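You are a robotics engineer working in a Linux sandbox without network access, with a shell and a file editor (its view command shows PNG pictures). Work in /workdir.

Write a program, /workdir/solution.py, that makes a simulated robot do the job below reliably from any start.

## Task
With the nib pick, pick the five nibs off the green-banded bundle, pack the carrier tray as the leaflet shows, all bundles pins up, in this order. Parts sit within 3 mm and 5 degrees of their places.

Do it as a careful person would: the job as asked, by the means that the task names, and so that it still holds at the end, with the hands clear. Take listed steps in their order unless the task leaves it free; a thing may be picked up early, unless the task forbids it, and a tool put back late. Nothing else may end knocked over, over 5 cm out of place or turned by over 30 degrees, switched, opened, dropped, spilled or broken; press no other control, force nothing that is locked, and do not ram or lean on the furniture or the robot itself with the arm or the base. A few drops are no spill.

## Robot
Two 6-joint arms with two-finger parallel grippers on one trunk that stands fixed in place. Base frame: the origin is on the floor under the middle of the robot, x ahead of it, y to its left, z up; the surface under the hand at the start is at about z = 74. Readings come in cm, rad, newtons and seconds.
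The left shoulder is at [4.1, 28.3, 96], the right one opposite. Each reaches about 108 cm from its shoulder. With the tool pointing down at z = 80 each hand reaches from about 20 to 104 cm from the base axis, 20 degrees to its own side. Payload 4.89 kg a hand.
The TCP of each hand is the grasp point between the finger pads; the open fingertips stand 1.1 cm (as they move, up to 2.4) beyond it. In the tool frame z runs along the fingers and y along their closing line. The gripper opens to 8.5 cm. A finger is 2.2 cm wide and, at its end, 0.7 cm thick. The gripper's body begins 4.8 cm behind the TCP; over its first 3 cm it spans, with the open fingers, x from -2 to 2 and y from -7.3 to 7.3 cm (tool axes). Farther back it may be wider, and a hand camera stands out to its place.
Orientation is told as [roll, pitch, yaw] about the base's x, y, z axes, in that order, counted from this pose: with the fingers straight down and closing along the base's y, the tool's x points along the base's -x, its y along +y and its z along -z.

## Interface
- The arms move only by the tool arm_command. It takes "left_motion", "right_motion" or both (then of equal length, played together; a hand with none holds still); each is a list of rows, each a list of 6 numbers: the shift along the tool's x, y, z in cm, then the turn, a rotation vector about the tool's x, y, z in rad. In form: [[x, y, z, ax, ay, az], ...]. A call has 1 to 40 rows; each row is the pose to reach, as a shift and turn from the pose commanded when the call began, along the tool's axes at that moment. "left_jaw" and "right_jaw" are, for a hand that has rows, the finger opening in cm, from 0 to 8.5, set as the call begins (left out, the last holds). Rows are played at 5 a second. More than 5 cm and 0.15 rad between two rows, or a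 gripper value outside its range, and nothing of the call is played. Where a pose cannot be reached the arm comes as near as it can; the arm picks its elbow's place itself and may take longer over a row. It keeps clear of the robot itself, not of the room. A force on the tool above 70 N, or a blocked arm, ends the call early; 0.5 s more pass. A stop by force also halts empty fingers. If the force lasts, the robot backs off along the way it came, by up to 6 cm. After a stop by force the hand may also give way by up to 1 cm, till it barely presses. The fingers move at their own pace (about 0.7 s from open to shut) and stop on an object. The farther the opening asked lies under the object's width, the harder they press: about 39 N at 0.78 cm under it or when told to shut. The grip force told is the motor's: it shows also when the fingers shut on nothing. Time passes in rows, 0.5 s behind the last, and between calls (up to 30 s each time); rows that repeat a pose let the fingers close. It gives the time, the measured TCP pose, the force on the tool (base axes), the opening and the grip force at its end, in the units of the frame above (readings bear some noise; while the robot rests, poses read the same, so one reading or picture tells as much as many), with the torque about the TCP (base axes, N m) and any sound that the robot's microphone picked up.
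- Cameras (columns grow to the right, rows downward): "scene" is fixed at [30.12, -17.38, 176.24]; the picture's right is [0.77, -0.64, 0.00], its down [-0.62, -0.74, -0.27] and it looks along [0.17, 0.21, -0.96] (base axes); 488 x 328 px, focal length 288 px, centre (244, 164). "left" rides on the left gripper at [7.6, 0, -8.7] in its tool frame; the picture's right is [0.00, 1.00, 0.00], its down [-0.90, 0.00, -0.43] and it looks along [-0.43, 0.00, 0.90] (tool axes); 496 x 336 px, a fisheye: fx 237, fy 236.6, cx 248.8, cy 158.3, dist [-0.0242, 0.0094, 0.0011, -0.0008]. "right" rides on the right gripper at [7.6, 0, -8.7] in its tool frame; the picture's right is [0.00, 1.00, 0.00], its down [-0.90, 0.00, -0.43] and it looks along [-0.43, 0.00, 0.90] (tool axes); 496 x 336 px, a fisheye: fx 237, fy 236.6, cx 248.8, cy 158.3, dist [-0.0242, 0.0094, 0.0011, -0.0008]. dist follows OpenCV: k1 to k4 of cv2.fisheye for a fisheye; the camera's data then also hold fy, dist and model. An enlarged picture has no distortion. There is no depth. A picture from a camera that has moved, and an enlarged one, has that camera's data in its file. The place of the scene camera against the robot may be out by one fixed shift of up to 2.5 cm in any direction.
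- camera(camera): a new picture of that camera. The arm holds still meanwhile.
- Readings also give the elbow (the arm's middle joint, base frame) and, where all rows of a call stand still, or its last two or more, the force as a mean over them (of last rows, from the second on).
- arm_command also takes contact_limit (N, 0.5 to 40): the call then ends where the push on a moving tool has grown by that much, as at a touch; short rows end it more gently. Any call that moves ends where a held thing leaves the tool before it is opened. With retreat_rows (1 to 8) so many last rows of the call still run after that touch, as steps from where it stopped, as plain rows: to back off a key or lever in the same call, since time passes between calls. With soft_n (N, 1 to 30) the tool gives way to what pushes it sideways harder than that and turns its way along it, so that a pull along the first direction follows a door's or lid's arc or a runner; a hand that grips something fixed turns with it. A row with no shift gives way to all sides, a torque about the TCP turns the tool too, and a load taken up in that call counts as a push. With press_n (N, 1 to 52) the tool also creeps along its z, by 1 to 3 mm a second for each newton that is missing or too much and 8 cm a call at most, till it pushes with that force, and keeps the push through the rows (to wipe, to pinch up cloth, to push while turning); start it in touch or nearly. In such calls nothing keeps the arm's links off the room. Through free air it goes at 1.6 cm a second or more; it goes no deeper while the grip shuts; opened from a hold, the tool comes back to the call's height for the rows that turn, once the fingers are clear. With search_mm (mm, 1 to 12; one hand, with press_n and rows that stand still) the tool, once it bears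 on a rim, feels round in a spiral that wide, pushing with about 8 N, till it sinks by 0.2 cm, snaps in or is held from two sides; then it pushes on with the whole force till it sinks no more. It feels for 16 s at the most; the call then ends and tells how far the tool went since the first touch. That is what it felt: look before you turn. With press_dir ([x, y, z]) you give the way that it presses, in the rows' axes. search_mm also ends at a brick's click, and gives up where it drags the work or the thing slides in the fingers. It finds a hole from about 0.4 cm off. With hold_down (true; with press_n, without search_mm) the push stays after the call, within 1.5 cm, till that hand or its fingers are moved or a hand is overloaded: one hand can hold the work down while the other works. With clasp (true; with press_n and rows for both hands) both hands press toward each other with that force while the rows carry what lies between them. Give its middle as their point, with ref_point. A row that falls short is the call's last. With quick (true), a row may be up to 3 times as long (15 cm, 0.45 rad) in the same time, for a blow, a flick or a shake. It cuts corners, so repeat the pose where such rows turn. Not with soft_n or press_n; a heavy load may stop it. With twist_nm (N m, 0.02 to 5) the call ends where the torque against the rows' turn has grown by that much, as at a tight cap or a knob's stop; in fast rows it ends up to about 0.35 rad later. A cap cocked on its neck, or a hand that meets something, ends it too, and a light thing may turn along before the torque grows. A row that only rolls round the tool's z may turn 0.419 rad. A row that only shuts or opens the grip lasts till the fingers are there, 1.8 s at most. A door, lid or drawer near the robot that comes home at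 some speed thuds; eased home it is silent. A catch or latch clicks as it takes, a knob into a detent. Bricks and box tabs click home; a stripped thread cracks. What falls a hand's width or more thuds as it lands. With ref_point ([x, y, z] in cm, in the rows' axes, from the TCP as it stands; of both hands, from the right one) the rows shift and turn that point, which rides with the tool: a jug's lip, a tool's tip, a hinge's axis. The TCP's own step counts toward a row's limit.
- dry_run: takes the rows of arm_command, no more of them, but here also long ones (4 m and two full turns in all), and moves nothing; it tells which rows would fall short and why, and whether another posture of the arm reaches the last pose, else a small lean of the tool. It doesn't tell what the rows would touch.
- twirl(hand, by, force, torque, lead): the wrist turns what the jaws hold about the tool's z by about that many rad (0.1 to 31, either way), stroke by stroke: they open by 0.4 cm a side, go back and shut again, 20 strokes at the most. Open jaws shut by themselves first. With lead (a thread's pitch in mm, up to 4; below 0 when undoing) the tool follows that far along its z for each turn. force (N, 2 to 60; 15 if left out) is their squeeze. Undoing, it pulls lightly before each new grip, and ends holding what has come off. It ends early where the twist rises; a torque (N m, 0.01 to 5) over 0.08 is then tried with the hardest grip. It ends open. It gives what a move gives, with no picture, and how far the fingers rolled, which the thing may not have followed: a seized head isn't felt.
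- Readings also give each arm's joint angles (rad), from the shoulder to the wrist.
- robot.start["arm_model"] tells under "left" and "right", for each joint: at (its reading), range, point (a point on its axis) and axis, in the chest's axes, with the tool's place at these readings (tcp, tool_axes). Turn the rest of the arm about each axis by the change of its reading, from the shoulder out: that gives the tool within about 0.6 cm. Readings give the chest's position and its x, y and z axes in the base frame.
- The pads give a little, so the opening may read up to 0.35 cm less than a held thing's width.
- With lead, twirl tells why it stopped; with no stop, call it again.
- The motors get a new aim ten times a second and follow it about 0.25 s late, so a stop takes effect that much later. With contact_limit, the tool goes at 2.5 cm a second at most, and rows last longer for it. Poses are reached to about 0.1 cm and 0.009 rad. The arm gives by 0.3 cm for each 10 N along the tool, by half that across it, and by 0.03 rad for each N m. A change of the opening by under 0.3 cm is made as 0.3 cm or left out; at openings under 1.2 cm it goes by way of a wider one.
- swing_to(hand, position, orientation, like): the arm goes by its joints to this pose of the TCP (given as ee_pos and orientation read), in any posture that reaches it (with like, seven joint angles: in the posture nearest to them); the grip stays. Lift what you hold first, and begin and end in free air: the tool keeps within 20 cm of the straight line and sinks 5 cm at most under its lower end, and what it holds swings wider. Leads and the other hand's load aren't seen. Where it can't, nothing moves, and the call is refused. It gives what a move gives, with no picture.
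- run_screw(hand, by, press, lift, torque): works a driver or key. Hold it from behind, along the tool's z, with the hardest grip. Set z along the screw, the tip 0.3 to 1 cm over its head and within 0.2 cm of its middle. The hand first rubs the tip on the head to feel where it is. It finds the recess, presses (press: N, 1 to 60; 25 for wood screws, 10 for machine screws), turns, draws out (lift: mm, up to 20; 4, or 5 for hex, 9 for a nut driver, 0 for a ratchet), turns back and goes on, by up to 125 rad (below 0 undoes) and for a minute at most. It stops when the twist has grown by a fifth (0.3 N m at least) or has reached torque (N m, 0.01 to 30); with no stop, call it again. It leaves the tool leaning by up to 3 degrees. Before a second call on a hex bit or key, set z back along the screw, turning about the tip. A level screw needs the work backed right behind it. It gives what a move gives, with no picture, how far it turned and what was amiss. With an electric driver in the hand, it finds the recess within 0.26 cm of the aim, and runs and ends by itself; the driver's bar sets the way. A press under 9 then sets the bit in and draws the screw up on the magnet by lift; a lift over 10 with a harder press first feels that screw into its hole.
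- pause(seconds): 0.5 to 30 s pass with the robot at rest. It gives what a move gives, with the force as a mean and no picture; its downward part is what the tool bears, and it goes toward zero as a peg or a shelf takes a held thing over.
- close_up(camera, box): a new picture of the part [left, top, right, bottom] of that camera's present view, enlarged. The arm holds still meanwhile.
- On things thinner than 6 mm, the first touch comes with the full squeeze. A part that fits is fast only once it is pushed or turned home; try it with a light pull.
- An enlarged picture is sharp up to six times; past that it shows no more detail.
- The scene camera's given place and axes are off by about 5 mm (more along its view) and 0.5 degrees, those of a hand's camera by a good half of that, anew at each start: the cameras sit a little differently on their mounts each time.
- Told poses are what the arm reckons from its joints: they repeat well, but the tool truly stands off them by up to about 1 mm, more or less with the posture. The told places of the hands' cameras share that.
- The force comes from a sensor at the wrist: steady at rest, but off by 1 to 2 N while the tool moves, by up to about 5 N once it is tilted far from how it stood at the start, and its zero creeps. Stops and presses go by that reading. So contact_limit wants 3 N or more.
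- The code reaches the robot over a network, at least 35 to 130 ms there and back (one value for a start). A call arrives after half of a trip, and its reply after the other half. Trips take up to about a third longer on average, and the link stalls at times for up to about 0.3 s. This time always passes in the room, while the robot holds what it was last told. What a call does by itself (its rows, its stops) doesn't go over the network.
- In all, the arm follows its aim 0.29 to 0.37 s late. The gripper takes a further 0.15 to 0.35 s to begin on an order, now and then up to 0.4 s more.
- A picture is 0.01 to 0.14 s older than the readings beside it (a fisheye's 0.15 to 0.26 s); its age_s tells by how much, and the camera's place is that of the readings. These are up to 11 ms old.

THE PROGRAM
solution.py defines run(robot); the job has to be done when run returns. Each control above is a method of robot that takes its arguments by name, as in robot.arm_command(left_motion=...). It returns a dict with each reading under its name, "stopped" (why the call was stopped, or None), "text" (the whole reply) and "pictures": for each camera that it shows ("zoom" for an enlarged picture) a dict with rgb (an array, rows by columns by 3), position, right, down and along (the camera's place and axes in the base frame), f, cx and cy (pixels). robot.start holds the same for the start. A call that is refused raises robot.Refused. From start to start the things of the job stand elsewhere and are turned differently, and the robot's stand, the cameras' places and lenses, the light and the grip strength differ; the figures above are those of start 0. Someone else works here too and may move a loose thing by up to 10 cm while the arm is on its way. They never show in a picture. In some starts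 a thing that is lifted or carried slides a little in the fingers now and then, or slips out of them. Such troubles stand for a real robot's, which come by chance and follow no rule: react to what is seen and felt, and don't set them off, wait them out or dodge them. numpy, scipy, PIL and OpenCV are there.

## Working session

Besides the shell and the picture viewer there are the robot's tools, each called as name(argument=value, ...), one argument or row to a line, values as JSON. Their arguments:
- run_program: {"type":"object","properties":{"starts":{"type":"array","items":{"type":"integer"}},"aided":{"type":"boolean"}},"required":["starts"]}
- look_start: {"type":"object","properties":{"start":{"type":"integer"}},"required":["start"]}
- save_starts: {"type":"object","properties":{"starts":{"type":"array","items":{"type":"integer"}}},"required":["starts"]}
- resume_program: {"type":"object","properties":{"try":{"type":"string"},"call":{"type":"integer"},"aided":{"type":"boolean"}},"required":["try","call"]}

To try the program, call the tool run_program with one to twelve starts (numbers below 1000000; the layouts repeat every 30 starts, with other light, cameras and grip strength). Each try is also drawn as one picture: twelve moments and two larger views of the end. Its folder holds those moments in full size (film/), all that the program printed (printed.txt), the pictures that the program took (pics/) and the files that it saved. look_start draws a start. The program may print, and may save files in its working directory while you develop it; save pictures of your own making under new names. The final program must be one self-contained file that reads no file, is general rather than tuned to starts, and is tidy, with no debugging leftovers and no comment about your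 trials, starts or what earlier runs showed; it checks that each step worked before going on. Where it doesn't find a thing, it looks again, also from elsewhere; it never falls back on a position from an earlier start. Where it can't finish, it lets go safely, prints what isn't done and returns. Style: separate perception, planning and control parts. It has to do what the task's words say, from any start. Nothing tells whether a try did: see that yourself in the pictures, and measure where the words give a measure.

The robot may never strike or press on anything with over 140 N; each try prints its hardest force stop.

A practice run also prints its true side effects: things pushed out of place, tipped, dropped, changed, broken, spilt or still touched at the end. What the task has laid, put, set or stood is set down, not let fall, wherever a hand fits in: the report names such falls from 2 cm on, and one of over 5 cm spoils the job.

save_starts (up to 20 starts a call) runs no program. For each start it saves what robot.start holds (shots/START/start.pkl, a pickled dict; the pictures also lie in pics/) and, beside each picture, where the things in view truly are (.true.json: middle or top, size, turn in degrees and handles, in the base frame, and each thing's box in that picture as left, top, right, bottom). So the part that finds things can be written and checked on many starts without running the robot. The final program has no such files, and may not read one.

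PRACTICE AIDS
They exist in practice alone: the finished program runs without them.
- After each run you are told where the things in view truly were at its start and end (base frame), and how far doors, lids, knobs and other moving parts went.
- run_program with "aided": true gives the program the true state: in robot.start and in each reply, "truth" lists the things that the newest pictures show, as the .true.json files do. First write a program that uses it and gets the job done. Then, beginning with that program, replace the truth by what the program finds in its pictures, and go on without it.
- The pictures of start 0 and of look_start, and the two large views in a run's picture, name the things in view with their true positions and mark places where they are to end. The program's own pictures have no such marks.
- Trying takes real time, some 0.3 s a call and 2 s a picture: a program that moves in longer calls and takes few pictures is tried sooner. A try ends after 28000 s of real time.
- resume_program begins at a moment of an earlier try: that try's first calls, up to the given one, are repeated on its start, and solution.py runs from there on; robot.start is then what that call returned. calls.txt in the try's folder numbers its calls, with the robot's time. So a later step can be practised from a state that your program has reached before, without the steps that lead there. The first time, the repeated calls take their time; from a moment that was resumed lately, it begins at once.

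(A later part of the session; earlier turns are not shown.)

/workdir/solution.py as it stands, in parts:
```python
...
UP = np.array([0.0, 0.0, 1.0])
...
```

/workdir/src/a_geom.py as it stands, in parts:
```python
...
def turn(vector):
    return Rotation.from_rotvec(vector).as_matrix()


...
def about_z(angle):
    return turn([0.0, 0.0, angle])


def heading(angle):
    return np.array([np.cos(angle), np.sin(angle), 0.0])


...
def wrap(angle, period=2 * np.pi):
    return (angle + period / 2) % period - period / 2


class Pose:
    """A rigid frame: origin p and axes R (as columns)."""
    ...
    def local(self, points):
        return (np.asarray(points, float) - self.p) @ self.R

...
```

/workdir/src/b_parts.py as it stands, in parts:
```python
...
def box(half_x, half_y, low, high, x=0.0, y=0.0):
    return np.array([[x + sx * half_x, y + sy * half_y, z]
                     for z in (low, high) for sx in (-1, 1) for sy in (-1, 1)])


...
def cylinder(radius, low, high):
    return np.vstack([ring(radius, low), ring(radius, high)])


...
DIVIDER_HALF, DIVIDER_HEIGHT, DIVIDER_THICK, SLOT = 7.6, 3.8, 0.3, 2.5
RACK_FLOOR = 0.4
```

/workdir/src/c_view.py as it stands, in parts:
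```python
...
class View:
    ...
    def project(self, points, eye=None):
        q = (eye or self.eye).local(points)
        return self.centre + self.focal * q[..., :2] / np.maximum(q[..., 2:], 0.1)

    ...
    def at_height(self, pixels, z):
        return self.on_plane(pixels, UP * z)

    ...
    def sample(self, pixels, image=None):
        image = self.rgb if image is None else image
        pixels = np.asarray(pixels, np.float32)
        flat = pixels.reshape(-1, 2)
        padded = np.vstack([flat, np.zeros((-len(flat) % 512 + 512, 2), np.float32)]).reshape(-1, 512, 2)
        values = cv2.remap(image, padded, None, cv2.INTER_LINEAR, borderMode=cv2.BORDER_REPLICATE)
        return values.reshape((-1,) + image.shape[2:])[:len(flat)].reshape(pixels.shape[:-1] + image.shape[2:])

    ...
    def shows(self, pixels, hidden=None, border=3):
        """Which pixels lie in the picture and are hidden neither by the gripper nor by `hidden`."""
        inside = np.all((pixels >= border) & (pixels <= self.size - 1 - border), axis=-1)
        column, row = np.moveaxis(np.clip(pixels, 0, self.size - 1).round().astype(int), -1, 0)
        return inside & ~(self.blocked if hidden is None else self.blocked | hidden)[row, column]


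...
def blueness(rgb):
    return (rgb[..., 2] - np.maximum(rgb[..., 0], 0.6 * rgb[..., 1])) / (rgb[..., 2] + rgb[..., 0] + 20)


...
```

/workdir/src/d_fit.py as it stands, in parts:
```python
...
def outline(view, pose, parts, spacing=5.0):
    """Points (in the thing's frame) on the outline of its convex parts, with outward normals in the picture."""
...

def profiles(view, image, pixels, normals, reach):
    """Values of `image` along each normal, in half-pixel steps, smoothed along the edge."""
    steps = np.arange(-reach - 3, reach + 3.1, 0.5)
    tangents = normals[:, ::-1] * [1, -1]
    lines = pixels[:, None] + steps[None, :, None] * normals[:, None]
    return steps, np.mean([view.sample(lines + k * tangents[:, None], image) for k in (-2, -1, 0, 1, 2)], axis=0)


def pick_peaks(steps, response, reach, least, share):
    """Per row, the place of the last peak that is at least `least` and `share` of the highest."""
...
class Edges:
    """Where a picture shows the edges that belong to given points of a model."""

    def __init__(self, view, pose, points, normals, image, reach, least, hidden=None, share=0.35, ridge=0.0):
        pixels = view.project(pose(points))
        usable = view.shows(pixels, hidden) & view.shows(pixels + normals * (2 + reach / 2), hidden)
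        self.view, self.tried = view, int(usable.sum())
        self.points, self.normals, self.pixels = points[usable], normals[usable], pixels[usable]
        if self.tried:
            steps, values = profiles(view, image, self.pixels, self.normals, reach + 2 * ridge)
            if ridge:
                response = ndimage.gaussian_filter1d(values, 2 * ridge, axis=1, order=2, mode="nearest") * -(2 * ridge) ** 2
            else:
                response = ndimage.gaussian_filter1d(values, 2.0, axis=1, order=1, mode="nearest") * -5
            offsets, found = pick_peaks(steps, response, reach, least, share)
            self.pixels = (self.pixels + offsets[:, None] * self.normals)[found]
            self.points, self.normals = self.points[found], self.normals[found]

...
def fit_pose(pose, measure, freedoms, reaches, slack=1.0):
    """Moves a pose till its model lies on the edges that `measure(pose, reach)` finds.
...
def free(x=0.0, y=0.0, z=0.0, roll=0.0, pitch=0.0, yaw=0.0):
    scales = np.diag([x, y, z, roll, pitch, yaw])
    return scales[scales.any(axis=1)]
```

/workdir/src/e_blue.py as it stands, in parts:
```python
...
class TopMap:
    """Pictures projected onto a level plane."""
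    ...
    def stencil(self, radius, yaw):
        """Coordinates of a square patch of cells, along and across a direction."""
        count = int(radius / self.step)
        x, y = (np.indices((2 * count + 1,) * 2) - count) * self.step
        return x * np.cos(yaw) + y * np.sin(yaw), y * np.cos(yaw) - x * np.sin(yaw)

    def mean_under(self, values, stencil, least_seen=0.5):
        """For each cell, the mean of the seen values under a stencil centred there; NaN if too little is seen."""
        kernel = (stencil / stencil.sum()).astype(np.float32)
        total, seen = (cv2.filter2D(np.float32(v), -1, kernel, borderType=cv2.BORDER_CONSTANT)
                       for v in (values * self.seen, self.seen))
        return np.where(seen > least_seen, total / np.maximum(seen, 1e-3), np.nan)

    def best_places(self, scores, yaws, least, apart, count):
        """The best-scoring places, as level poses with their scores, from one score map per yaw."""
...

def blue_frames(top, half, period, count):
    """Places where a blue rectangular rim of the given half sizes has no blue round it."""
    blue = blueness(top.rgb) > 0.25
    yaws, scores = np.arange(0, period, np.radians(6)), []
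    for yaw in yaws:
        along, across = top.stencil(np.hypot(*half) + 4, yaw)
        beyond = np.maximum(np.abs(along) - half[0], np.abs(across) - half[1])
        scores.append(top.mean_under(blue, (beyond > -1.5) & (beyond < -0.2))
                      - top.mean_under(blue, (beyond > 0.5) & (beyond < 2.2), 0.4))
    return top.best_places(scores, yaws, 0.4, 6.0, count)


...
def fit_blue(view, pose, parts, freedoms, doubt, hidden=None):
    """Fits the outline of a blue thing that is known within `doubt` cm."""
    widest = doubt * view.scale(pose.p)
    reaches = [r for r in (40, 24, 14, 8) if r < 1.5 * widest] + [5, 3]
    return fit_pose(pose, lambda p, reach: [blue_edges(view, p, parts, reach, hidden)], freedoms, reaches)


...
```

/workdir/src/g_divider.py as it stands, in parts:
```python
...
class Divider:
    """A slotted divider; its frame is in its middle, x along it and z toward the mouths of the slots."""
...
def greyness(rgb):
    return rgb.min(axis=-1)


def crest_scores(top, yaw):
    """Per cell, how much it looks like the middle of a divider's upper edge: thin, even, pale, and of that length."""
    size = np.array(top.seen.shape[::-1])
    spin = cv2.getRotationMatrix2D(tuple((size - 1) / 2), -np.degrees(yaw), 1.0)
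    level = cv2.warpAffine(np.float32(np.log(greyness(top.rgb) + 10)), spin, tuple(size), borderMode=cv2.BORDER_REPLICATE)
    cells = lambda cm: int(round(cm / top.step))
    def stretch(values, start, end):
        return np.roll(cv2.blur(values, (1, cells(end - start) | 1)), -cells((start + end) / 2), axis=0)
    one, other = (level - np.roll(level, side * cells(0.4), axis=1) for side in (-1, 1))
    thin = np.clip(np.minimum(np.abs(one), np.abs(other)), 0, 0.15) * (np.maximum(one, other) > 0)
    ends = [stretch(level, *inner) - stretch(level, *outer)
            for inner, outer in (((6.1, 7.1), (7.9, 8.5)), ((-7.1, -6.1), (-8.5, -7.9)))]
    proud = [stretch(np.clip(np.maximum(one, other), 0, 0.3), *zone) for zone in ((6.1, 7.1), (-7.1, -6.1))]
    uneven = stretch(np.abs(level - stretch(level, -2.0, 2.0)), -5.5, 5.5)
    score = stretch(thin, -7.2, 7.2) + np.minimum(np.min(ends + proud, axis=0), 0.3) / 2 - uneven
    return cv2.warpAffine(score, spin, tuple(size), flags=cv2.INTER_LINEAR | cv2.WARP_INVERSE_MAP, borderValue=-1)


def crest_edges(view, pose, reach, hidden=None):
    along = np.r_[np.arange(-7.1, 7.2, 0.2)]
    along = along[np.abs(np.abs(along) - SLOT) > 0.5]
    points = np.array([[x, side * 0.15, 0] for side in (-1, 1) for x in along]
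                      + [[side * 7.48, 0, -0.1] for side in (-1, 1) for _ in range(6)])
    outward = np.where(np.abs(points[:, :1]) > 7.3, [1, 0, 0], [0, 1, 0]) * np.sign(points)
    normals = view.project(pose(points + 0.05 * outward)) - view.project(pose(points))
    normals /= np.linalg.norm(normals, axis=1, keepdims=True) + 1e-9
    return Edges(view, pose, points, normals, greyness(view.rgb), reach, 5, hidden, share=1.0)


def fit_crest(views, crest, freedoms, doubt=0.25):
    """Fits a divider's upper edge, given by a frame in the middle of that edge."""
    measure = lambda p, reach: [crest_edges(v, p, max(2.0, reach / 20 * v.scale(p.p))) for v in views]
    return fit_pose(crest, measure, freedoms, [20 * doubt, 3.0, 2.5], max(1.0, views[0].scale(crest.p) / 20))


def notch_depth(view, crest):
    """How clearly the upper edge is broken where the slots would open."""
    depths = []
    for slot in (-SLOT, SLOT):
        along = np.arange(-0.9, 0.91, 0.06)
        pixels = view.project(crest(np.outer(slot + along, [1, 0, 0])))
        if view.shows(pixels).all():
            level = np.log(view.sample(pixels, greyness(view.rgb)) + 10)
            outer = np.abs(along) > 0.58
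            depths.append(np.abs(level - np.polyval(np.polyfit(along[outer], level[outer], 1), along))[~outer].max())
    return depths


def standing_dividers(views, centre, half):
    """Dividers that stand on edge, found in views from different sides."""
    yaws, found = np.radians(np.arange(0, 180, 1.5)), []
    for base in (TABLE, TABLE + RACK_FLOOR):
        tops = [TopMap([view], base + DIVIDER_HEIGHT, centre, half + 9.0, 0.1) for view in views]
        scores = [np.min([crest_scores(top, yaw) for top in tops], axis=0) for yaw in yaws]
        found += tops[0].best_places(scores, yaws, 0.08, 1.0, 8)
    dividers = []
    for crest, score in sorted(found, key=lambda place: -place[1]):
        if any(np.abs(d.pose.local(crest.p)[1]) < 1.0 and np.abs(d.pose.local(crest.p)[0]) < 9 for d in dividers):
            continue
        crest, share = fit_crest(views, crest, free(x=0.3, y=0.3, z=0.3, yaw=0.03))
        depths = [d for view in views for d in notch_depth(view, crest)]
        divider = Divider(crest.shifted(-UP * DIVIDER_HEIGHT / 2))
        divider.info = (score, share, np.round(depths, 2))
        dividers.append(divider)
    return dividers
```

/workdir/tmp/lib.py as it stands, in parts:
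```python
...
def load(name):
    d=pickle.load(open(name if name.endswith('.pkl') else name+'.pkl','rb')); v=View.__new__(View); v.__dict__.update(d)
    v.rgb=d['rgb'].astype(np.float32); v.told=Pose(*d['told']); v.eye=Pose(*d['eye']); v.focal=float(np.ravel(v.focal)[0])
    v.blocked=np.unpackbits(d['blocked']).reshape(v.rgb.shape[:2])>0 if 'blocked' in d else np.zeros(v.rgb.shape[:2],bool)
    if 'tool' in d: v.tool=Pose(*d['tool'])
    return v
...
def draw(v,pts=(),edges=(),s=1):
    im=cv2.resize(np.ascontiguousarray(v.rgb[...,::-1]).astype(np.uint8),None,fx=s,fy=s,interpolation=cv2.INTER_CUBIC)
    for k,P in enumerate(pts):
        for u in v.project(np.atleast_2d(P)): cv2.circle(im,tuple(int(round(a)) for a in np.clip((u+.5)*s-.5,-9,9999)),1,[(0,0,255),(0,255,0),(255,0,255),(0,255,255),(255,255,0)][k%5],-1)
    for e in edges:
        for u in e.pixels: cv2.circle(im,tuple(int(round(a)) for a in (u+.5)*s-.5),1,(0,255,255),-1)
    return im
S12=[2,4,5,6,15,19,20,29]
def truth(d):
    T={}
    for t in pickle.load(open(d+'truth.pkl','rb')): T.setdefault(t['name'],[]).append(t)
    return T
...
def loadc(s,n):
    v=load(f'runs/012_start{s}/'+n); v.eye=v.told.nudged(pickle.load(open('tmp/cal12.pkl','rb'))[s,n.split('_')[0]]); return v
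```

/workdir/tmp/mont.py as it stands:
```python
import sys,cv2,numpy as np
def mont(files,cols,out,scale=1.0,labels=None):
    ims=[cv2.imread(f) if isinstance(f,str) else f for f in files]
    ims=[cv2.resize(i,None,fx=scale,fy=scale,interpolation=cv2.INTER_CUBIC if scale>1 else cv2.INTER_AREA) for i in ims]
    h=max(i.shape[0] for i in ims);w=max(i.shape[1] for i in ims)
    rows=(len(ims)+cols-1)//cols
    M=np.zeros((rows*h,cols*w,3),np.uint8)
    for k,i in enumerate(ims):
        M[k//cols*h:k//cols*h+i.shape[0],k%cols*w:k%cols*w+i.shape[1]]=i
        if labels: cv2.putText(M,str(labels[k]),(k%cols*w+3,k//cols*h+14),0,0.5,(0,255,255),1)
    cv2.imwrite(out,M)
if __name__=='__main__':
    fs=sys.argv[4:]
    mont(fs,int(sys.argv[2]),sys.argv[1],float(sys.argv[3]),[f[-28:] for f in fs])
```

```bash
cd /workdir && python3 - <<'E'
p='src/g_divider.py'; s=open(p).read()
i=s.index('def crest_scores'); j=s.index('def crest_edges')
s=s[:i]+'''def crest_scores(top, level, yaw):
    """Per cell, how much it looks like the middle of a divider's upper edge: thin, even, pale, and of that length."""
    strip = Strip(top, yaw)
    level = strip.take(level)
    one, other = (level - strip.aside(level, side * 0.4) for side in (-1, 1))
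    proud = np.clip(np.maximum(one, other), 0, 0.3)
    thin = np.minimum(np.minimum(np.abs(one), np.abs(other)), 0.1) * (proud > 0.04)
    sections = [strip.mean(level, x - 0.5, x + 0.5) for x in (-6.6, -5.2, -3.8, -1.2, 0, 1.2, 3.8, 5.2, 6.6)]
    ends = [sections[0] - strip.mean(level, -8.5, -7.9), sections[-1] - strip.mean(level, 7.9, 8.5),
            strip.mean(proud, -7.1, -6.1), strip.mean(proud, 6.1, 7.1)]
    uneven = np.mean(np.abs(np.diff(sections, axis=0)), axis=0)
    return strip.give(strip.mean(thin, -7.2, 7.2) + np.minimum(np.min(ends, axis=0), 0.25) / 2 - uneven)


'''+s[j:]
i=s.index('def standing_dividers')
s=s[:i]+'''def standing_dividers(view, centre, half, yaws=np.radians(np.arange(0, 180, 1.5))):
    """Dividers that stand on edge, on the table or in the rack."""
    top = TopMap([view], TABLE + RACK_FLOOR / 2 + DIVIDER_HEIGHT, centre, half + 9.0, 0.1)
    level = np.log(greyness(top.rgb) + 10)
    dividers = []
    for crest, score in top.best_places([crest_scores(top, level, yaw) for yaw in yaws], yaws, 0.09, 0.6, 14):
        crest, share = fit_crest([view], crest, free(x=0.3, y=0.3, yaw=0.03))
        depths = notch_depth(view, crest)
        twin = any(np.all(np.abs(d.pose.local(crest.p)[:2]) < (12, 1.0)) for d in dividers)
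        if depths and not twin:
            upright = np.eye(3) if np.mean(depths) > 0.12 else np.diag([1.0, -1.0, -1.0])
            dividers.append(Divider(crest @ Pose(-UP * DIVIDER_HEIGHT / 2, upright)))
            dividers[-1].info = (score, share, np.round(depths, 2))
    return dividers
'''
open(p,'w').write(s)
p='src/e_blue.py'; s=open(p).read()
s=s.replace('''def blue_frames''','''class Strip:
    """A top map turned so that its columns run along a direction, for quick means along lines."""

    def __init__(self, top, yaw):
        self.size, self.step = top.seen.shape[::-1], top.step
        self.spin = cv2.getRotationMatrix2D(tuple((np.array(self.size) - 1) / 2), -np.degrees(yaw), 1.0)

    def take(self, values):
        return cv2.warpAffine(np.float32(values), self.spin, self.size, borderMode=cv2.BORDER_REPLICATE)

    def give(self, values):
        return cv2.warpAffine(values, self.spin, self.size, flags=cv2.INTER_LINEAR | cv2.WARP_INVERSE_MAP, borderValue=-9)

    def cells(self, length):
        return int(round(length / self.step))

    def aside(self, values, offset):
        return np.roll(values, -self.cells(offset), axis=1)

    def mean(self, values, start, end, width=0.0):
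        box_size = (self.cells(width) | 1, self.cells(end - start) | 1)
        return np.roll(cv2.blur(values, box_size), -self.cells((start + end) / 2), axis=0)


def blue_frames''')
open(p,'w').write(s)
E
cat > tmp/t2.py <<'E'
import sys,time; sys.path.insert(0,'tmp')
from lib import *
for s in S12:
    T=truth(f'runs/012_start{s}/'); B=T['slotted divider']; C=np.array([b['centre'] for b in B])
    for n in ('left_near_rack','left_far_rack'):
        t0=time.time(); v=loadc(s,n); o=[]
        for d in standing_dividers(v,C.mean(0),11):
            k=np.argmin(np.linalg.norm(C[:,:2]-d.pose.p[:2],axis=1)); e=(d.pose.p-C[k])[:2]; dy=wrap(np.degrees(d.pose.yaw)-B[k]['yaw'],180)
            ok=np.abs(e).max()<.4 and abs(dy)<2 and d.slots_up==(B[k]['tilt']==0)
            o.append(f"{'+' if ok else 'BAD'+str(e.round(1))+str(round(dy))}{d.info[0]:.2f}/{d.info[1]:.2f}/{d.info[2].mean():.2f}")
        print(s,n[5:8],*o)
print(time.time()-t0)
E
python3 tmp/t2.py
```

```text
2 nea BAD[0.2 0.5]00.22/0.90/0.03 +0.21/0.96/0.02 +0.20/0.86/0.42 +0.19/0.88/0.38 BAD[  1.5 -10.9]540.12/0.15/0.06 BAD[ 1.2 14.9]-760.11/0.00/0.03
2 far +0.22/0.91/0.03 +0.22/0.96/0.02 +0.22/1.00/0.36 +0.19/0.92/0.33
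4 nea BAD[0.2 0.4]00.21/0.91/0.02 +0.20/0.68/0.36 +0.19/0.91/0.02 +0.18/0.94/0.72 BAD[ 1.6 15.2]-810.12/0.00/0.04 BAD[-5.6  6.3]50.11/0.38/0.15 BAD[-2.3 -6.7]870.09/0.17/0.46
4 far +0.22/0.68/0.01 +0.21/0.68/0.03 +0.21/0.71/0.88 +0.15/0.54/0.74 BAD[ 7.1 19.5]270.13/0.00/0.04 BAD[-7.4  4.5]40.12/0.83/0.19
5 nea +0.21/0.91/0.01 +0.19/0.65/0.73 +0.17/0.85/0.65 BAD[0.1 0.5]00.17/0.81/0.01 BAD[ 8.  -0.5]-150.11/0.00/0.01 BAD[ 1.4 14.1]-810.11/0.00/0.01
5 far +0.22/1.00/0.00 +0.21/0.71/0.77 +0.20/0.65/0.82 +0.20/0.75/0.01 BAD[-10.9  -0.3]10.13/0.17/0.16
6 nea +0.22/0.96/0.01 +0.21/0.96/0.01 +0.20/0.84/0.52 +0.20/1.00/0.92 BAD[-4.3  2.9]40.11/0.52/0.14
6 far +0.22/0.96/0.01 BAD[0.4 0. ]00.22/0.96/0.01 +0.21/1.00/0.92 +0.21/0.95/0.31 BAD[-4.8  5.6]40.12/0.60/0.11
15 nea +0.21/0.96/0.01 +0.20/0.76/0.01 +0.20/0.76/0.43 BAD[ 0.8 14.6]-800.11/0.00/0.04 BAD[ 7.8 -0.5]-10.11/0.15/0.04 BAD[3.9 4.8]-380.10/0.00/0.01
15 far +0.22/0.96/0.01 BAD[ 0.2 -0.5]00.21/0.88/0.01 +0.20/0.88/0.38 BAD[-1.9  0.7]-10.12/0.41/0.85 BAD[1.4 0.5]-10.12/0.44/0.03 BAD[8.6 8. ]20.12/0.00/0.02 BAD[-0.2  0.5]-150.12/0.07/0.59 BAD[  7.6 -16. ]-110.12/0.00/0.03
19 nea +0.22/0.96/0.01 BAD[0.1 0.5]00.21/0.91/0.01 +0.20/0.46/0.28 +0.20/1.00/0.95 BAD[ -7. -13.]-850.11/0.00/0.01
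19 far +0.22/0.91/0.01 +0.22/0.96/0.01 BAD[ 3.8 -6.3]170.21/0.52/0.01 +0.20/1.00/0.98 +0.19/0.72/0.38 BAD[-3.8  6.4]00.15/0.48/0.04 BAD[ -7.9 -12.8]-780.14/0.00/0.01
20 nea +0.21/0.91/0.01 +0.21/0.91/1.17 +0.20/0.79/0.43 +0.18/0.79/0.02 BAD[ 0.5 14.4]-810.11/0.00/0.03 BAD[-5.1  0.1]-60.10/0.13/0.18
20 far +0.22/0.89/0.01 +0.21/1.00/0.76 +0.21/0.93/0.01 BAD[ 0.2 -0.4]00.20/0.85/0.55 BAD[-1.   0.1]00.11/0.30/0.03 BAD[-3.5  2. ]10.10/0.40/0.21
29 nea +0.19/0.91/0.70 +0.19/0.79/0.03 +0.19/0.94/0.02 BAD[-13.2  -5.8]780.10/0.00/0.04 BAD[-4.   3.4]-70.10/0.46/0.34 BAD[ 0.8 12.4]-820.10/0.00/0.03
29 far +0.21/1.00/1.16 +0.20/0.93/0.02 +0.20/0.72/0.02 +0.15/0.62/0.64 BAD[ 4.7 -0.6]-40.15/0.46/0.03 BAD[12.7 10. ]00.14/0.00/0.05 BAD[-0.6 14.1]-800.13/0.00/0.03
3.0735785961151123
```

```bash
cd /workdir && python3 - <<'E'
p='src/d_fit.py'; s=open(p).read()
s=s.replace("hidden=None, share=0.35, ridge=0.0):","hidden=None, share=0.35, ridge=0.0, either=False):")
s=s.replace("            offsets, found = pick_peaks(steps, response, reach, least, share)","            offsets, found = pick_peaks(steps, np.abs(response) if either else response, reach, least, share)")
s=s.replace('''def profiles(''','''def picture_normals(view, pose, points, outward):
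    """Unit vectors in the picture along which the points move when they go `outward`."""
    normals = view.project(pose(points + 0.02 * np.asarray(outward))) - view.project(pose(points))
    return normals / (np.linalg.norm(normals, axis=1, keepdims=True) + 1e-9)


def profiles(''')
open(p,'w').write(s)
p='src/g_divider.py'; s=open(p).read()
i=s.index('def crest_edges'); j=s.index('def notch_depth')
s=s[:i]+'''def crest_sides(view, crest, reach):
    along = np.arange(-7.1, 7.2, 0.2)
    points = np.array([[x, side * DIVIDER_THICK / 2, 0] for side in (-1, 1) for x in along if abs(abs(x) - SLOT) > 0.5])
    normals = picture_normals(view, crest, points, np.sign(points) * [0, 1, 0])
    return Edges(view, crest, points, normals, greyness(view.rgb), reach, 3, share=1.0, either=True)


def crest_ends(view, crest, reach):
    """The edges at both ends: the top of the chamfer, or its foot where that shows."""
    eye, points = crest.local(view.eye.p), []
    for side in (-1, 1):
        foot = abs(eye[1]) < 1.0 and DIVIDER_HALF - side * eye[0] < 0.35 * eye[2]
        points += [[side * (DIVIDER_HALF - 0.2 * (not foot)), y, -0.4 * foot] for y in np.linspace(-0.04, 0.04, 8)]
    points = np.array(points)
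    normals = picture_normals(view, crest, points, np.sign(points) * [1, 0, 0])
    return Edges(view, crest, points, normals, greyness(view.rgb), reach, 6, share=0.45)


def fit_crest(view, crest, freedoms):
    """Fits a divider's upper edge, given by a frame in the middle of that edge."""
    scale = view.scale(crest.p)
    measure = lambda p, reach: [crest_sides(view, p, max(2.0, 0.13 * scale)), crest_ends(view, p, reach)]
    return fit_pose(crest, measure, freedoms, [max(2.0, r * scale) for r in (0.8, 0.5, 0.3, 0.2)], max(1.0, scale / 20))


'''+s[j:]
s=s.replace("fit_crest([view], crest,","fit_crest(view, crest,").replace("(12, 1.0)","(12, 1.6)").replace("yaws, 0.09, 0.6, 14","yaws, 0.125, 0.6, 14")
open(p,'w').write(s)
E
python3 tmp/t2.py
```

```text
2 nea +0.22/0.94/0.02 +0.21/0.94/0.03 +0.20/0.92/0.28 +0.19/0.88/0.36
2 far +0.22/0.94/0.02 +0.22/0.94/0.02 +0.22/0.94/0.36 +0.19/0.94/0.31
4 nea +0.21/0.94/0.02 +0.20/0.94/0.51 +0.19/0.94/0.01 +0.18/0.99/0.73
4 far +0.22/0.94/0.01 +0.21/0.94/0.02 +0.21/1.00/0.83 +0.15/0.77/0.89 BAD[ 7.  19.5]270.13/0.00/0.03
5 nea +0.21/0.94/0.01 +0.19/0.91/0.78 +0.17/0.91/0.65 +0.17/0.58/0.03
5 far +0.22/0.94/0.01 +0.21/0.94/0.76 +0.20/0.93/0.82 +0.20/0.76/0.01 BAD[-10.9   0. ]10.13/0.45/0.33
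6 nea +0.22/0.94/0.01 +0.21/0.94/0.01 +0.20/0.90/0.51 +0.20/1.00/0.92
6 far +0.22/0.94/0.01 BAD[ 0.4 -0.2]00.22/0.94/0.01 +0.21/1.00/0.92 +0.21/0.94/0.30
15 nea +0.21/0.94/0.01 +0.20/0.91/0.02 +0.20/0.94/0.42
15 far +0.22/0.94/0.01 +0.21/0.92/0.01 +0.20/0.89/0.38
19 nea +0.22/0.94/0.01 +0.21/0.94/0.01 BAD[-0.3  0. ]00.20/0.51/0.07 +0.20/1.00/0.94
19 far +0.22/0.94/0.01 +0.22/0.94/0.01 BAD[ 3.8 -6.2]170.21/0.41/0.01 +0.20/0.99/0.98 +0.19/0.85/0.38 BAD[-3.7  6.3]00.15/0.47/0.09 BAD[ -7.9 -12.8]-780.14/0.00/0.01
20 nea +0.21/0.94/0.01 +0.21/1.00/1.17 +0.20/0.91/0.49 +0.18/0.91/0.01
20 far +0.22/0.93/0.01 +0.21/0.94/0.78 +0.21/0.94/0.01 +0.20/0.93/0.59
29 nea +0.19/0.91/0.68 +0.19/0.94/0.03 +0.19/0.91/0.02
29 far +0.21/1.00/1.15 +0.20/0.96/0.02 +0.20/0.97/0.02 +0.15/0.91/0.80 BAD[ 4.9 -0.5]-30.15/0.49/0.06 BAD[12.7 10. ]00.14/0.00/0.05 BAD[-0.6 14.1]-800.13/0.00/0.03
4.184157848358154
```

```bash
cd /workdir && python3 - <<'E'
p='src/g_divider.py'; s=open(p).read()
s=s.replace("    for crest, score in top.best_places([crest","    for crest, _ in top.best_places([crest")
s=s.replace("        if depths and not twin:","        if share > 0.65 and depths and not twin:")
s=s.replace("            dividers[-1].info = (score, share, np.round(depths, 2))\n","")
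s+='''

def flat_dividers(view, centre, half):
    """Dividers that lie flat on the table."""
    top = TopMap([view], TABLE + DIVIDER_THICK, centre, half + 9.0, 0.1)
    level = np.log(greyness(top.rgb) + 10)
    yaws, scores = np.radians(np.arange(0, 360, 2.0)), []
    for yaw in yaws:
        strip = Strip(top, yaw)
        turned = strip.take(level)
        patch = lambda x, length, y, width: strip.aside(strip.mean(turned, x - length / 2, x + length / 2, width), y)
        face = np.min([patch(x, 3.0, y, 1.2) for x in (-5.2, 0, 5.2) for y in (-1, 1)], axis=0)
        dark = [patch(x, 0.2, 1.0, 1.2) for x in (-SLOT, SLOT)] + [patch(x, 0.4, 0, 3.0) for x in (-8.0, 8.0)]
        bridges = np.minimum(*(patch(x, 0.2, -0.9, 1.2) for x in (-SLOT, SLOT)))
        sides = sum(patch(0, 12, y * 1.7, 0.2) - patch(0, 12, y * 2.1, 0.2) for y in (-1, 1))
        scores.append(strip.give(np.minimum(np.minimum(face, bridges) - np.max(dark, axis=0), sides / 2)))
    dividers = []
    for pose, _ in top.best_places(scores, yaws, 0.15, 3.0, 4):
        face = [box(DIVIDER_HALF, DIVIDER_HEIGHT / 2, 0, 0)]
        measure = lambda p, reach: [Edges(view, p, *outline(view, p, face), greyness(view.rgb), reach, 8, share=1.0)]
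        pose, share = fit_pose(pose, measure, free(x=0.3, y=0.3, yaw=0.03), [5, 3], 1.5)
        if share > 0.6:
            dividers.append(Divider(pose @ Pose(-UP * DIVIDER_THICK / 2, turn([-np.pi / 2, 0, 0]))))
    return dividers
'''
open(p,'w').write(s)
E
cat >> src/b_parts.py <<'E'

PICK_RADIUS, PICK_REST, NEEDLE = 0.55, 1.7, 6.45
PICK_TAPE = cylinder(0.58, -4.9, 4.3)[:, [2, 0, 1]]
HOOD_HALF, HOOD_ROOF, KNOB_TOP, KNOB_RADIUS = 8.35, 4.5, 6.5, 1.1
KNOB_PARTS = [cylinder(KNOB_RADIUS, HOOD_ROOF, KNOB_TOP)]
E
cat > src/h_pick.py <<'E'


# ------------------------------------------------- perception: pick and hood

def warmth(rgb):
    return 250 * (rgb[..., 0] - rgb[..., 2]) / (rgb[..., 0] + rgb[..., 2] + 40)


def fit_pick(view, pose, freedoms):
    scale = view.scale(pose.p)
    measure = lambda p, reach: [Edges(view, p, *outline(view, p, [PICK_TAPE], 2.0), warmth(view.rgb), reach, 5, share=1.0)]
    return fit_pose(pose, measure, freedoms, [max(2.0, r * scale) for r in (0.6, 0.4, 0.2)], max(1.0, scale / 10))


def picks(view, centre, half):
    """The nib pick, as a frame in its middle with x toward the needle: a warm shaft between a black and a white end."""
    top = TopMap([view], TABLE + 1.4, centre, half + 8.0, 0.1)
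    warm, level = warmth(top.rgb), np.log(greyness(top.rgb) + 10)
    yaws, scores = np.radians(np.arange(0, 360, 3.0)), []
    for yaw in yaws:
        strip = Strip(top, yaw)
        tint, grey = strip.take(np.clip(warm, -15, 45)), strip.take(level)
        shaft = [strip.mean(tint, x - 1.3, x + 1.3, 0.5) for x in (-3.1, -0.3, 2.5)]
        proud = np.min([part - np.maximum(strip.aside(part, -1.1), strip.aside(part, 1.1)) for part in shaft], axis=0)
        ends = strip.mean(grey, 4.4, 5.1, 0.3) - strip.mean(grey, -6.15, -5.6, 0.3)
        scores.append(strip.give(np.minimum(proud / 20, ends) + 0.2 * ends))
    found = []
    for pose, _ in top.best_places(scores, yaws, 0.6, 6.0, 2):
        pose, share = fit_pick(view, pose, free(x=0.4, y=0.4, z=1.0, yaw=0.05))
        if share > 0.6:
            found.append(pose)
    return found


def hood_edges(view, pose, reach, hidden=None):
    """The edges of the clear hood's roof: it is a little brighter than what shows beside it."""
    along = np.arange(-7.6, 7.7, 0.25)
    points = np.vstack([np.column_stack([along * 0 + HOOD_HALF, along, along * 0 + HOOD_ROOF]) @ about_z(k * np.pi / 2).T
                        for k in range(4)])
    outward = np.repeat([heading(k * np.pi / 2) for k in range(4)], len(along), axis=0)
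    return Edges(view, pose, points, picture_normals(view, pose, points, outward), view.rgb.mean(axis=-1), reach, 2.5, hidden, share=1.0)


def hoods(view, centre, half, base=TABLE):
    """The dust hood, as a frame under its middle: a small blue knob in the middle of a faint square."""
    top = TopMap([view], base + KNOB_TOP - 0.6, centre, half + 11.0, 0.15)
    blue, radius = blueness(top.rgb) > 0.25, np.hypot(*top.stencil(4.5, 0.0))
    knob = top.mean_under(blue, radius < 1.0) - 2 * top.mean_under(blue, (radius > 2.2) & (radius < 4.4))
    found = []
    for pose, _ in top.best_places([knob], [0.0], 0.75, 5.0, 3):
        pose.p[2] = base
        pose, share = fit_blue(view, pose, KNOB_PARTS, free(x=0.5, y=0.5), 0.7)
        if share > 0.5:
            pose, share = fit_hood(view, pose @ Pose(R=about_z(hood_yaw(view, pose))), free(x=0.3, y=0.3, yaw=0.03))
            if share > 0.35:
                found.append(pose)
    return found


def hood_yaw(view, pose):
    grey, yaws, scores = view.rgb.mean(axis=-1), np.radians(np.arange(0, 90, 1.0)), []
    inner, outer = (np.array([[HOOD_HALF + step, y, HOOD_ROOF] for y in np.arange(-7.5, 7.6, 0.5)]) for step in (-0.3, 0.3))
    for yaw in np.r_[yaws, yaws + np.pi / 2, yaws + np.pi, yaws - np.pi / 2]:
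        a, b = (view.project((pose @ Pose(R=about_z(yaw)))(line)) for line in (inner, outer))
        scores.append(np.mean(np.clip(view.sample(a, grey) - view.sample(b, grey), -5, 8) * view.shows(a) * view.shows(b)))
    return yaws[np.reshape(scores, (4, -1)).sum(axis=0).argmax()]


def fit_hood(view, pose, freedoms, hidden=None):
    scale = view.scale(pose.p)
    return fit_pose(pose, lambda p, reach: [hood_edges(view, p, reach, hidden)], freedoms,
                    [max(2.0, r * scale) for r in (0.45, 0.3, 0.15)], max(1.0, scale / 14))
E
cat > tmp/t2.py <<'E'
import sys,time; sys.path.insert(0,'tmp')
from lib import *
ims=[]
for s in S12:
    T=truth(f'runs/012_start{s}/'); 
    for name,fn,per,vs in (('nib pick',picks,180,('right_near_pick','right_far_pick','left_far_green')),('dust hood',hoods,90,('right_near_hood','right_far_hood'))):
        t=T[name][0]; c=np.array(t['centre']); o=[]
        for n in vs:
            v=loadc(s,n); t0=time.time(); F=fn(v,c+[2,-3,0],8)
            o.append([(*(p.p-c).round(2).tolist(),round(float(wrap(np.degrees(p.yaw)-t['yaw'],per)),1)) for p in F])
            if fn is hoods and F and s in (2,6,15,29) and 'near' in n: ims.append(draw(v,[F[0](KNOB_PARTS[0]),F[0](box(8.35,8.35,0,4.5))],[hood_edges(v,F[0],3)]))
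        print(s,*o,round(time.time()-t0,1))
    v=loadc(s,'left_near_rack'); t0=time.time(); print('   flat',[(d.pose.p,d.pose.R[:,2]) for d in flat_dividers(v,v.at_height(v.centre,74),10)],round(time.time()-t0,1))
mont(ims,4,'tmp/a.png')
E
python3 tmp/t2.py
```

```text
2 [(0.12, -0.05, -0.7, 0.2)] [(0.72, 0.37, -1.63, 0.2)] [(-0.08, -0.42, 0.54, 0.2)] 0.7
2 [] [] 0.1
   flat [] 3.1
4 [(0.17, 0.01, -0.6, -0.8)] [(0.45, 2.13, -3.4, -0.9)] [(0.01, -1.0, -2.46, -0.4)] 1.0
4 [] [] 0.1
   flat [] 2.9
5 [(0.16, -0.07, -0.6, 0.4)] [(0.49, 1.03, -1.87, 0.2)] [(0.21, -0.1, -0.31, 0.3)] 0.9
5 [] [] 0.1
   flat [] 3.1
6 [(0.13, 0.01, -0.71, 0.3)] [(0.79, 0.7, -1.72, 0.2)] [(-0.57, 0.99, 1.64, -0.1)] 0.8
6 [] [] 0.1
   flat [] 2.7
15 [(0.17, 0.0, -0.69, -0.1)] [(0.31, 0.07, -1.23, -0.2)] [(0.07, -0.62, -0.7, -0.2)] 0.8
15 [] [] 0.0
   flat [(array([73.539, 14.612, 74.15 ]), array([-1.   ,  0.029,  0.   ]))] 2.7
19 [(0.04, -0.11, -0.66, 0.1)] [(0.76, 1.03, -2.23, -0.1)] [(-0.47, -1.03, 1.29, -0.2)] 0.6
19 [] [] 0.1
   flat [] 2.7
20 [(0.16, -0.05, -0.74, -0.2)] [(0.27, 0.13, -1.45, -0.1)] [(0.77, -4.1, -4.49, 0.4)] 0.8
20 [] [] 0.0
   flat [] 2.6
29 [(0.11, 0.05, -0.77, -0.6)] [(0.58, 1.65, -3.44, -0.7)] [(-0.42, -0.1, -0.64, -1.1)] 0.7
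29 [] [] 0.1
   flat [] 2.3Traceback (most recent call last):
  File "/workdir/tmp/t2.py", line 14, in <module>
    mont(ims,4,'tmp/a.png')
    ~~~~^^^^^^^^^^^^^^^^^^^
  File "/workdir/tmp/mont.py", line 5, in mont
    h=max(i.shape[0] for i in ims);w=max(i.shape[1] for i in ims)
ValueError: max() iterable argument is empty
```

View /workdir/tmp/a.png

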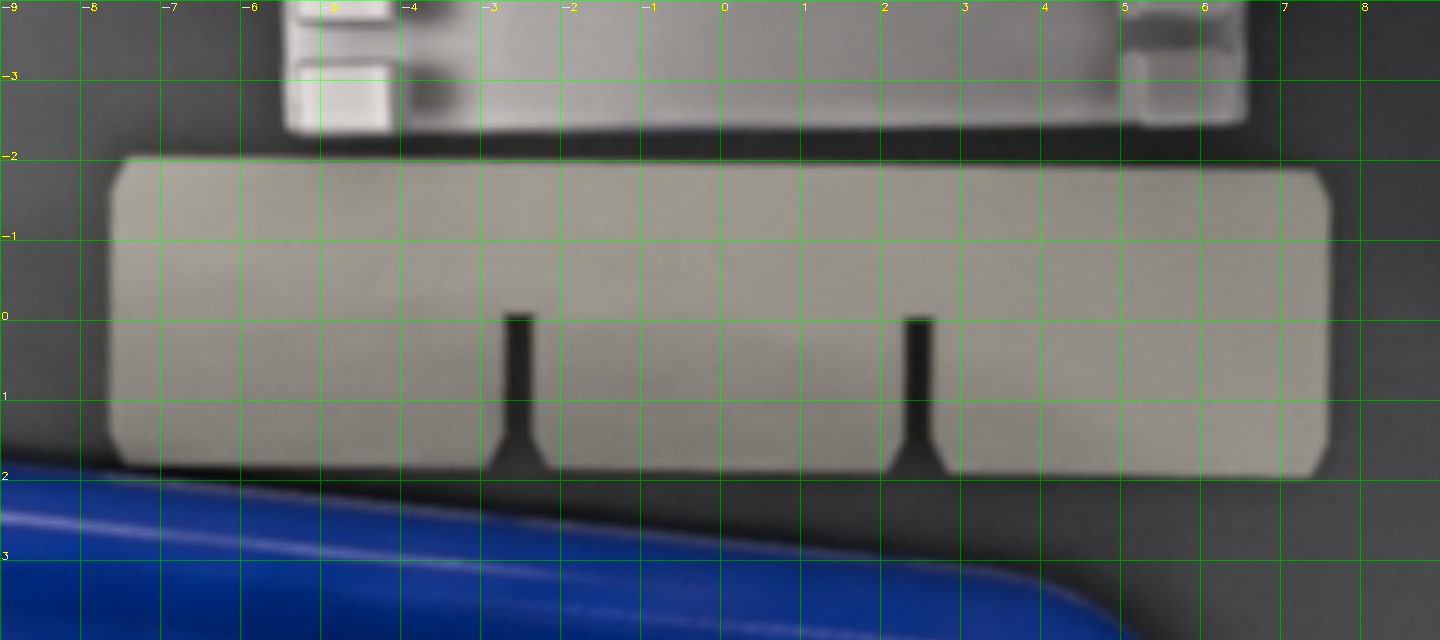

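```bash
cd /workdir && sed -i 's/cylinder(0.58, -4.9, 4.3)/cylinder(0.58, -4.77, 4.17)/' src/b_parts.py && cat > tmp/t1.py <<'E'
import sys; sys.path.insert(0,'tmp')
from lib import *
ims=[]
for s in (2,4,15,29):
    T=truth(f'runs/012_start{s}/'); t=T['dust hood'][0]; v=loadc(s,'right_near_hood'); P=Pose([*t['centre'][:2],74.06],about_z(np.radians(t['yaw'])))
    im=draw(v,[P(KNOB_PARTS[0]),P(box(8.35,8.35,0,4.5))],s=4); c=(v.project(P([0,0,5.5]))*4).astype(int); ims.append(im[c[1]-200:c[1]+200,c[0]-200:c[0]+200])
    print(blueness(v.sample(v.project(P([[0,0,6.5],[4,0,4.5]])))), fit_blue(v,P,KNOB_PARTS,free(x=.5,y=.5),.7)[1])
    ims.append(draw(v,[P(KNOB_PARTS[0]),P(box(8.35,8.35,0,4.5))],s=.8))
mont(ims,4,'tmp/a.png')
E
python3 tmp/t1.py
```

```text
[0.607 0.024] 0.43333333333333335
[0.667 0.015] 0.43333333333333335
[0.668 0.022] 0.4666666666666667
[0.667 0.078] 0.4
```

View /workdir/tmp/a.png

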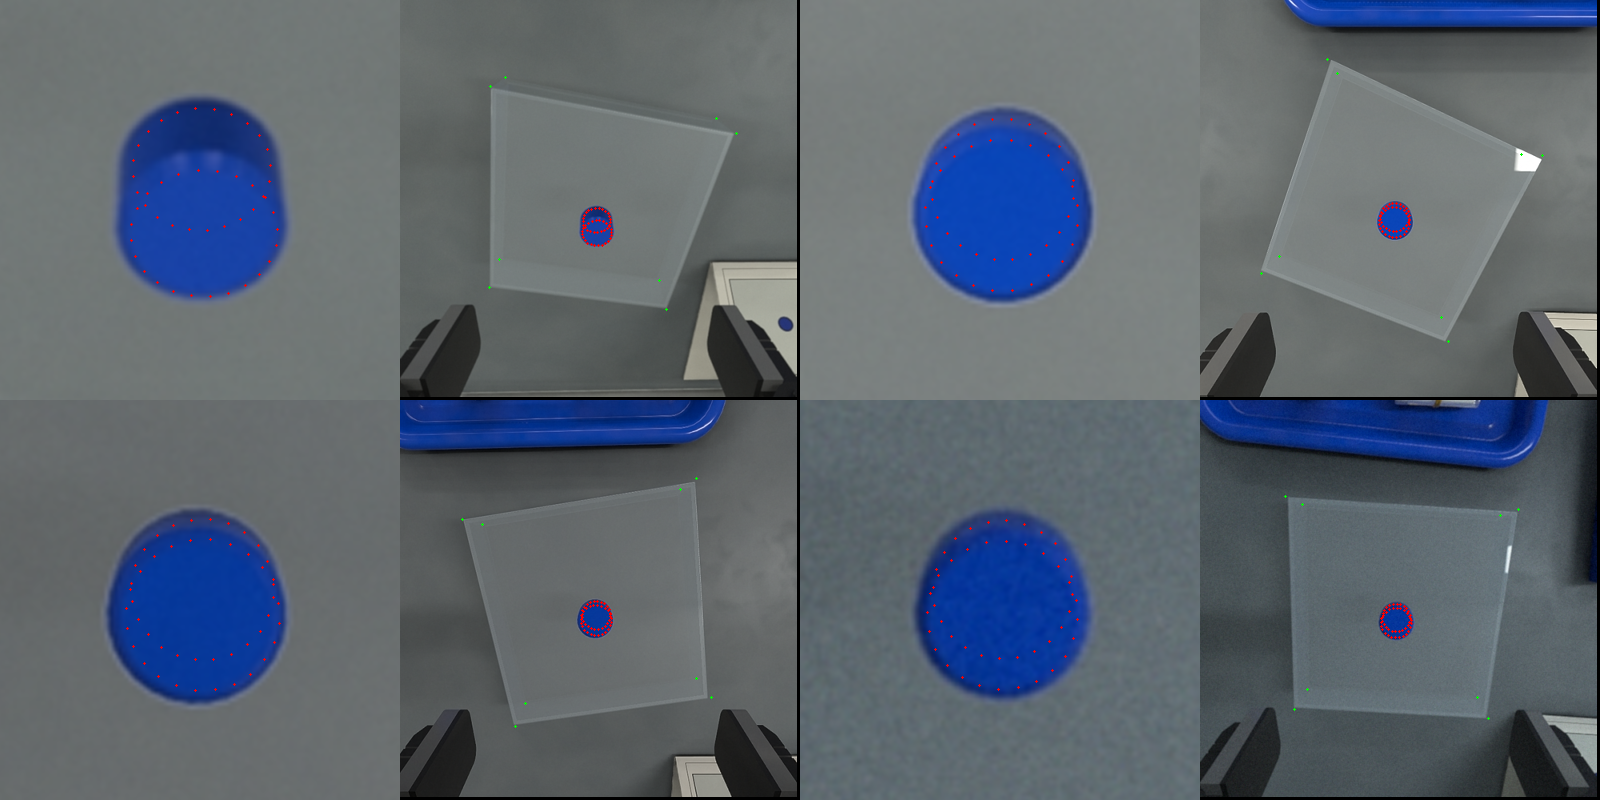

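```bash
cd /workdir && sed -i 's/8.35, 4.5, 6.5, 1.1/8.35, 4.3, 6.5, 1.28/' src/b_parts.py && cat > tmp/t2.py <<'E'
import sys,time; sys.path.insert(0,'tmp')
from lib import *
for s in S12:
    T=truth(f'runs/012_start{s}/'); 
    t=T['dust hood'][0]; c=np.array(t['centre']); o=[]
    for n in ('right_near_hood','right_far_hood'):
        v=loadc(s,n); F=hoods(v,c+[2,-3,0],8,74.06)
        for p in F:
            q,sh=fit_hood(v,p,free(.3,.3,.5,yaw=.03)); k,ks=fit_blue(v,p,KNOB_PARTS,free(.5,.5),.5)
            o.append((*(p.p-c)[:2].round(2).tolist(),round(float(wrap(np.degrees(p.yaw)-t['yaw'],90)),1),'dz',round(float(q.p[2]-74.06),2),round(sh,2),'knob',*(k.p-q.p)[:2].round(2).tolist(),round(ks,2)))
    t=T['nib pick'][0]; c=np.array(t['centre'])
    print(s,*o,[(p.p-c).round(2) for p in picks(loadc(s,'right_near_pick'),c,5)])
E
python3 tmp/t2.py
```

```text
2 (0.05, -0.03, 0.2, 'dz', -0.05, 1.0, 'knob', 0.03, 0.0, 0.65) (0.11, -0.03, 0.1, 'dz', 0.01, 1.0, 'knob', -0.18, 0.08, 0.68) [array([ 0.01, -0.04, -0.08])]
4 (0.05, -0.0, -1.2, 'dz', -0.04, 1.0, 'knob', -0.06, 0.02, 0.93) (0.08, -0.03, -1.3, 'dz', -0.07, 1.0, 'knob', -0.04, 0.01, 0.83) [array([ 0.06,  0.03, -0.  ])]
5 (0.05, -0.01, 0.0, 'dz', -0.0, 0.9, 'knob', -0.14, 0.01, 0.68) (0.07, 0.06, 0.0, 'dz', -0.02, 0.96, 'knob', 0.04, 0.05, 0.65) [array([ 0.05, -0.06,  0.  ])]
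6 (0.02, -0.0, 0.6, 'dz', -0.07, 1.0, 'knob', -0.19, -0.03, 0.68) (0.12, 0.04, 0.6, 'dz', -0.01, 1.0, 'knob', -0.17, -0.03, 0.69) [array([ 0.02,  0.02, -0.11])]
15 (0.08, -0.1, -0.7, 'dz', -0.08, 1.0, 'knob', -0.07, 0.01, 0.73) (0.08, -0.17, -0.7, 'dz', -0.04, 1.0, 'knob', -0.09, 0.13, 0.7) [array([ 0.06,  0.01, -0.1 ])]
19 (-0.09, -0.05, -0.2, 'dz', -0.09, 1.0, 'knob', -0.01, -0.0, 0.69) (-0.08, -0.08, -0.2, 'dz', -0.16, 1.0, 'knob', -0.25, 0.01, 0.66) [array([-0.06, -0.1 , -0.06])]
20 (0.06, -0.04, 0.1, 'dz', -0.18, 1.0, 'knob', -0.1, 0.01, 0.67) (0.01, -0.01, 0.1, 'dz', -0.19, 1.0, 'knob', -0.13, 0.21, 0.63) [array([ 0.04, -0.03, -0.14])]
29 (0.04, 0.0, -0.6, 'dz', -0.12, 1.0, 'knob', -0.09, 0.04, 0.63) (-0.03, -0.03, -0.6, 'dz', -0.18, 1.0, 'knob', -0.02, 0.02, 0.67) [array([ 0.  ,  0.07, -0.15])]
```

```bash
cd /workdir && sed -i 's/8.35, 4.3, 6.5, 1.28/8.35, 4.22, 6.5, 1.28/' src/b_parts.py
ls runs/009_start0/*.pkl runs/010_start0/*.pkl runs/011_start0/*.pkl | tr '\n' ' '; cat > tmp/t1.py <<'E'
import sys; sys.path.insert(0,'tmp')
from lib import *
N=['009_start0/pg1','009_start0/r0','009_start0/r1','009_start0/l0','011_start0/s1','011_start0/t2','011_start0/t5','011_start0/u']
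mont([draw(load('runs/'+n)) for n in N],4,'tmp/a.png',0.9,N)
E
python3 tmp/t1.py
```

```text
runs/009_start0/l0.pkl runs/009_start0/pg0.pkl runs/009_start0/pg1.pkl runs/009_start0/r0.pkl runs/009_start0/r1.pkl runs/009_start0/r2.pkl runs/010_start0/s0.pkl runs/010_start0/s1.pkl runs/010_start0/t0.pkl runs/010_start0/t1.pkl runs/010_start0/t2.pkl runs/010_start0/t3.pkl runs/010_start0/t4.pkl runs/010_start0/t5.pkl runs/010_start0/t6.pkl runs/010_start0/u.pkl runs/011_start0/s1.pkl runs/011_start0/t0.pkl runs/011_start0/t1.pkl runs/011_start0/t2.pkl runs/011_start0/t3.pkl runs/011_start0/t4.pkl runs/011_start0/t5.pkl runs/011_start0/t6.pkl runs/011_start0/u.pkl 
```

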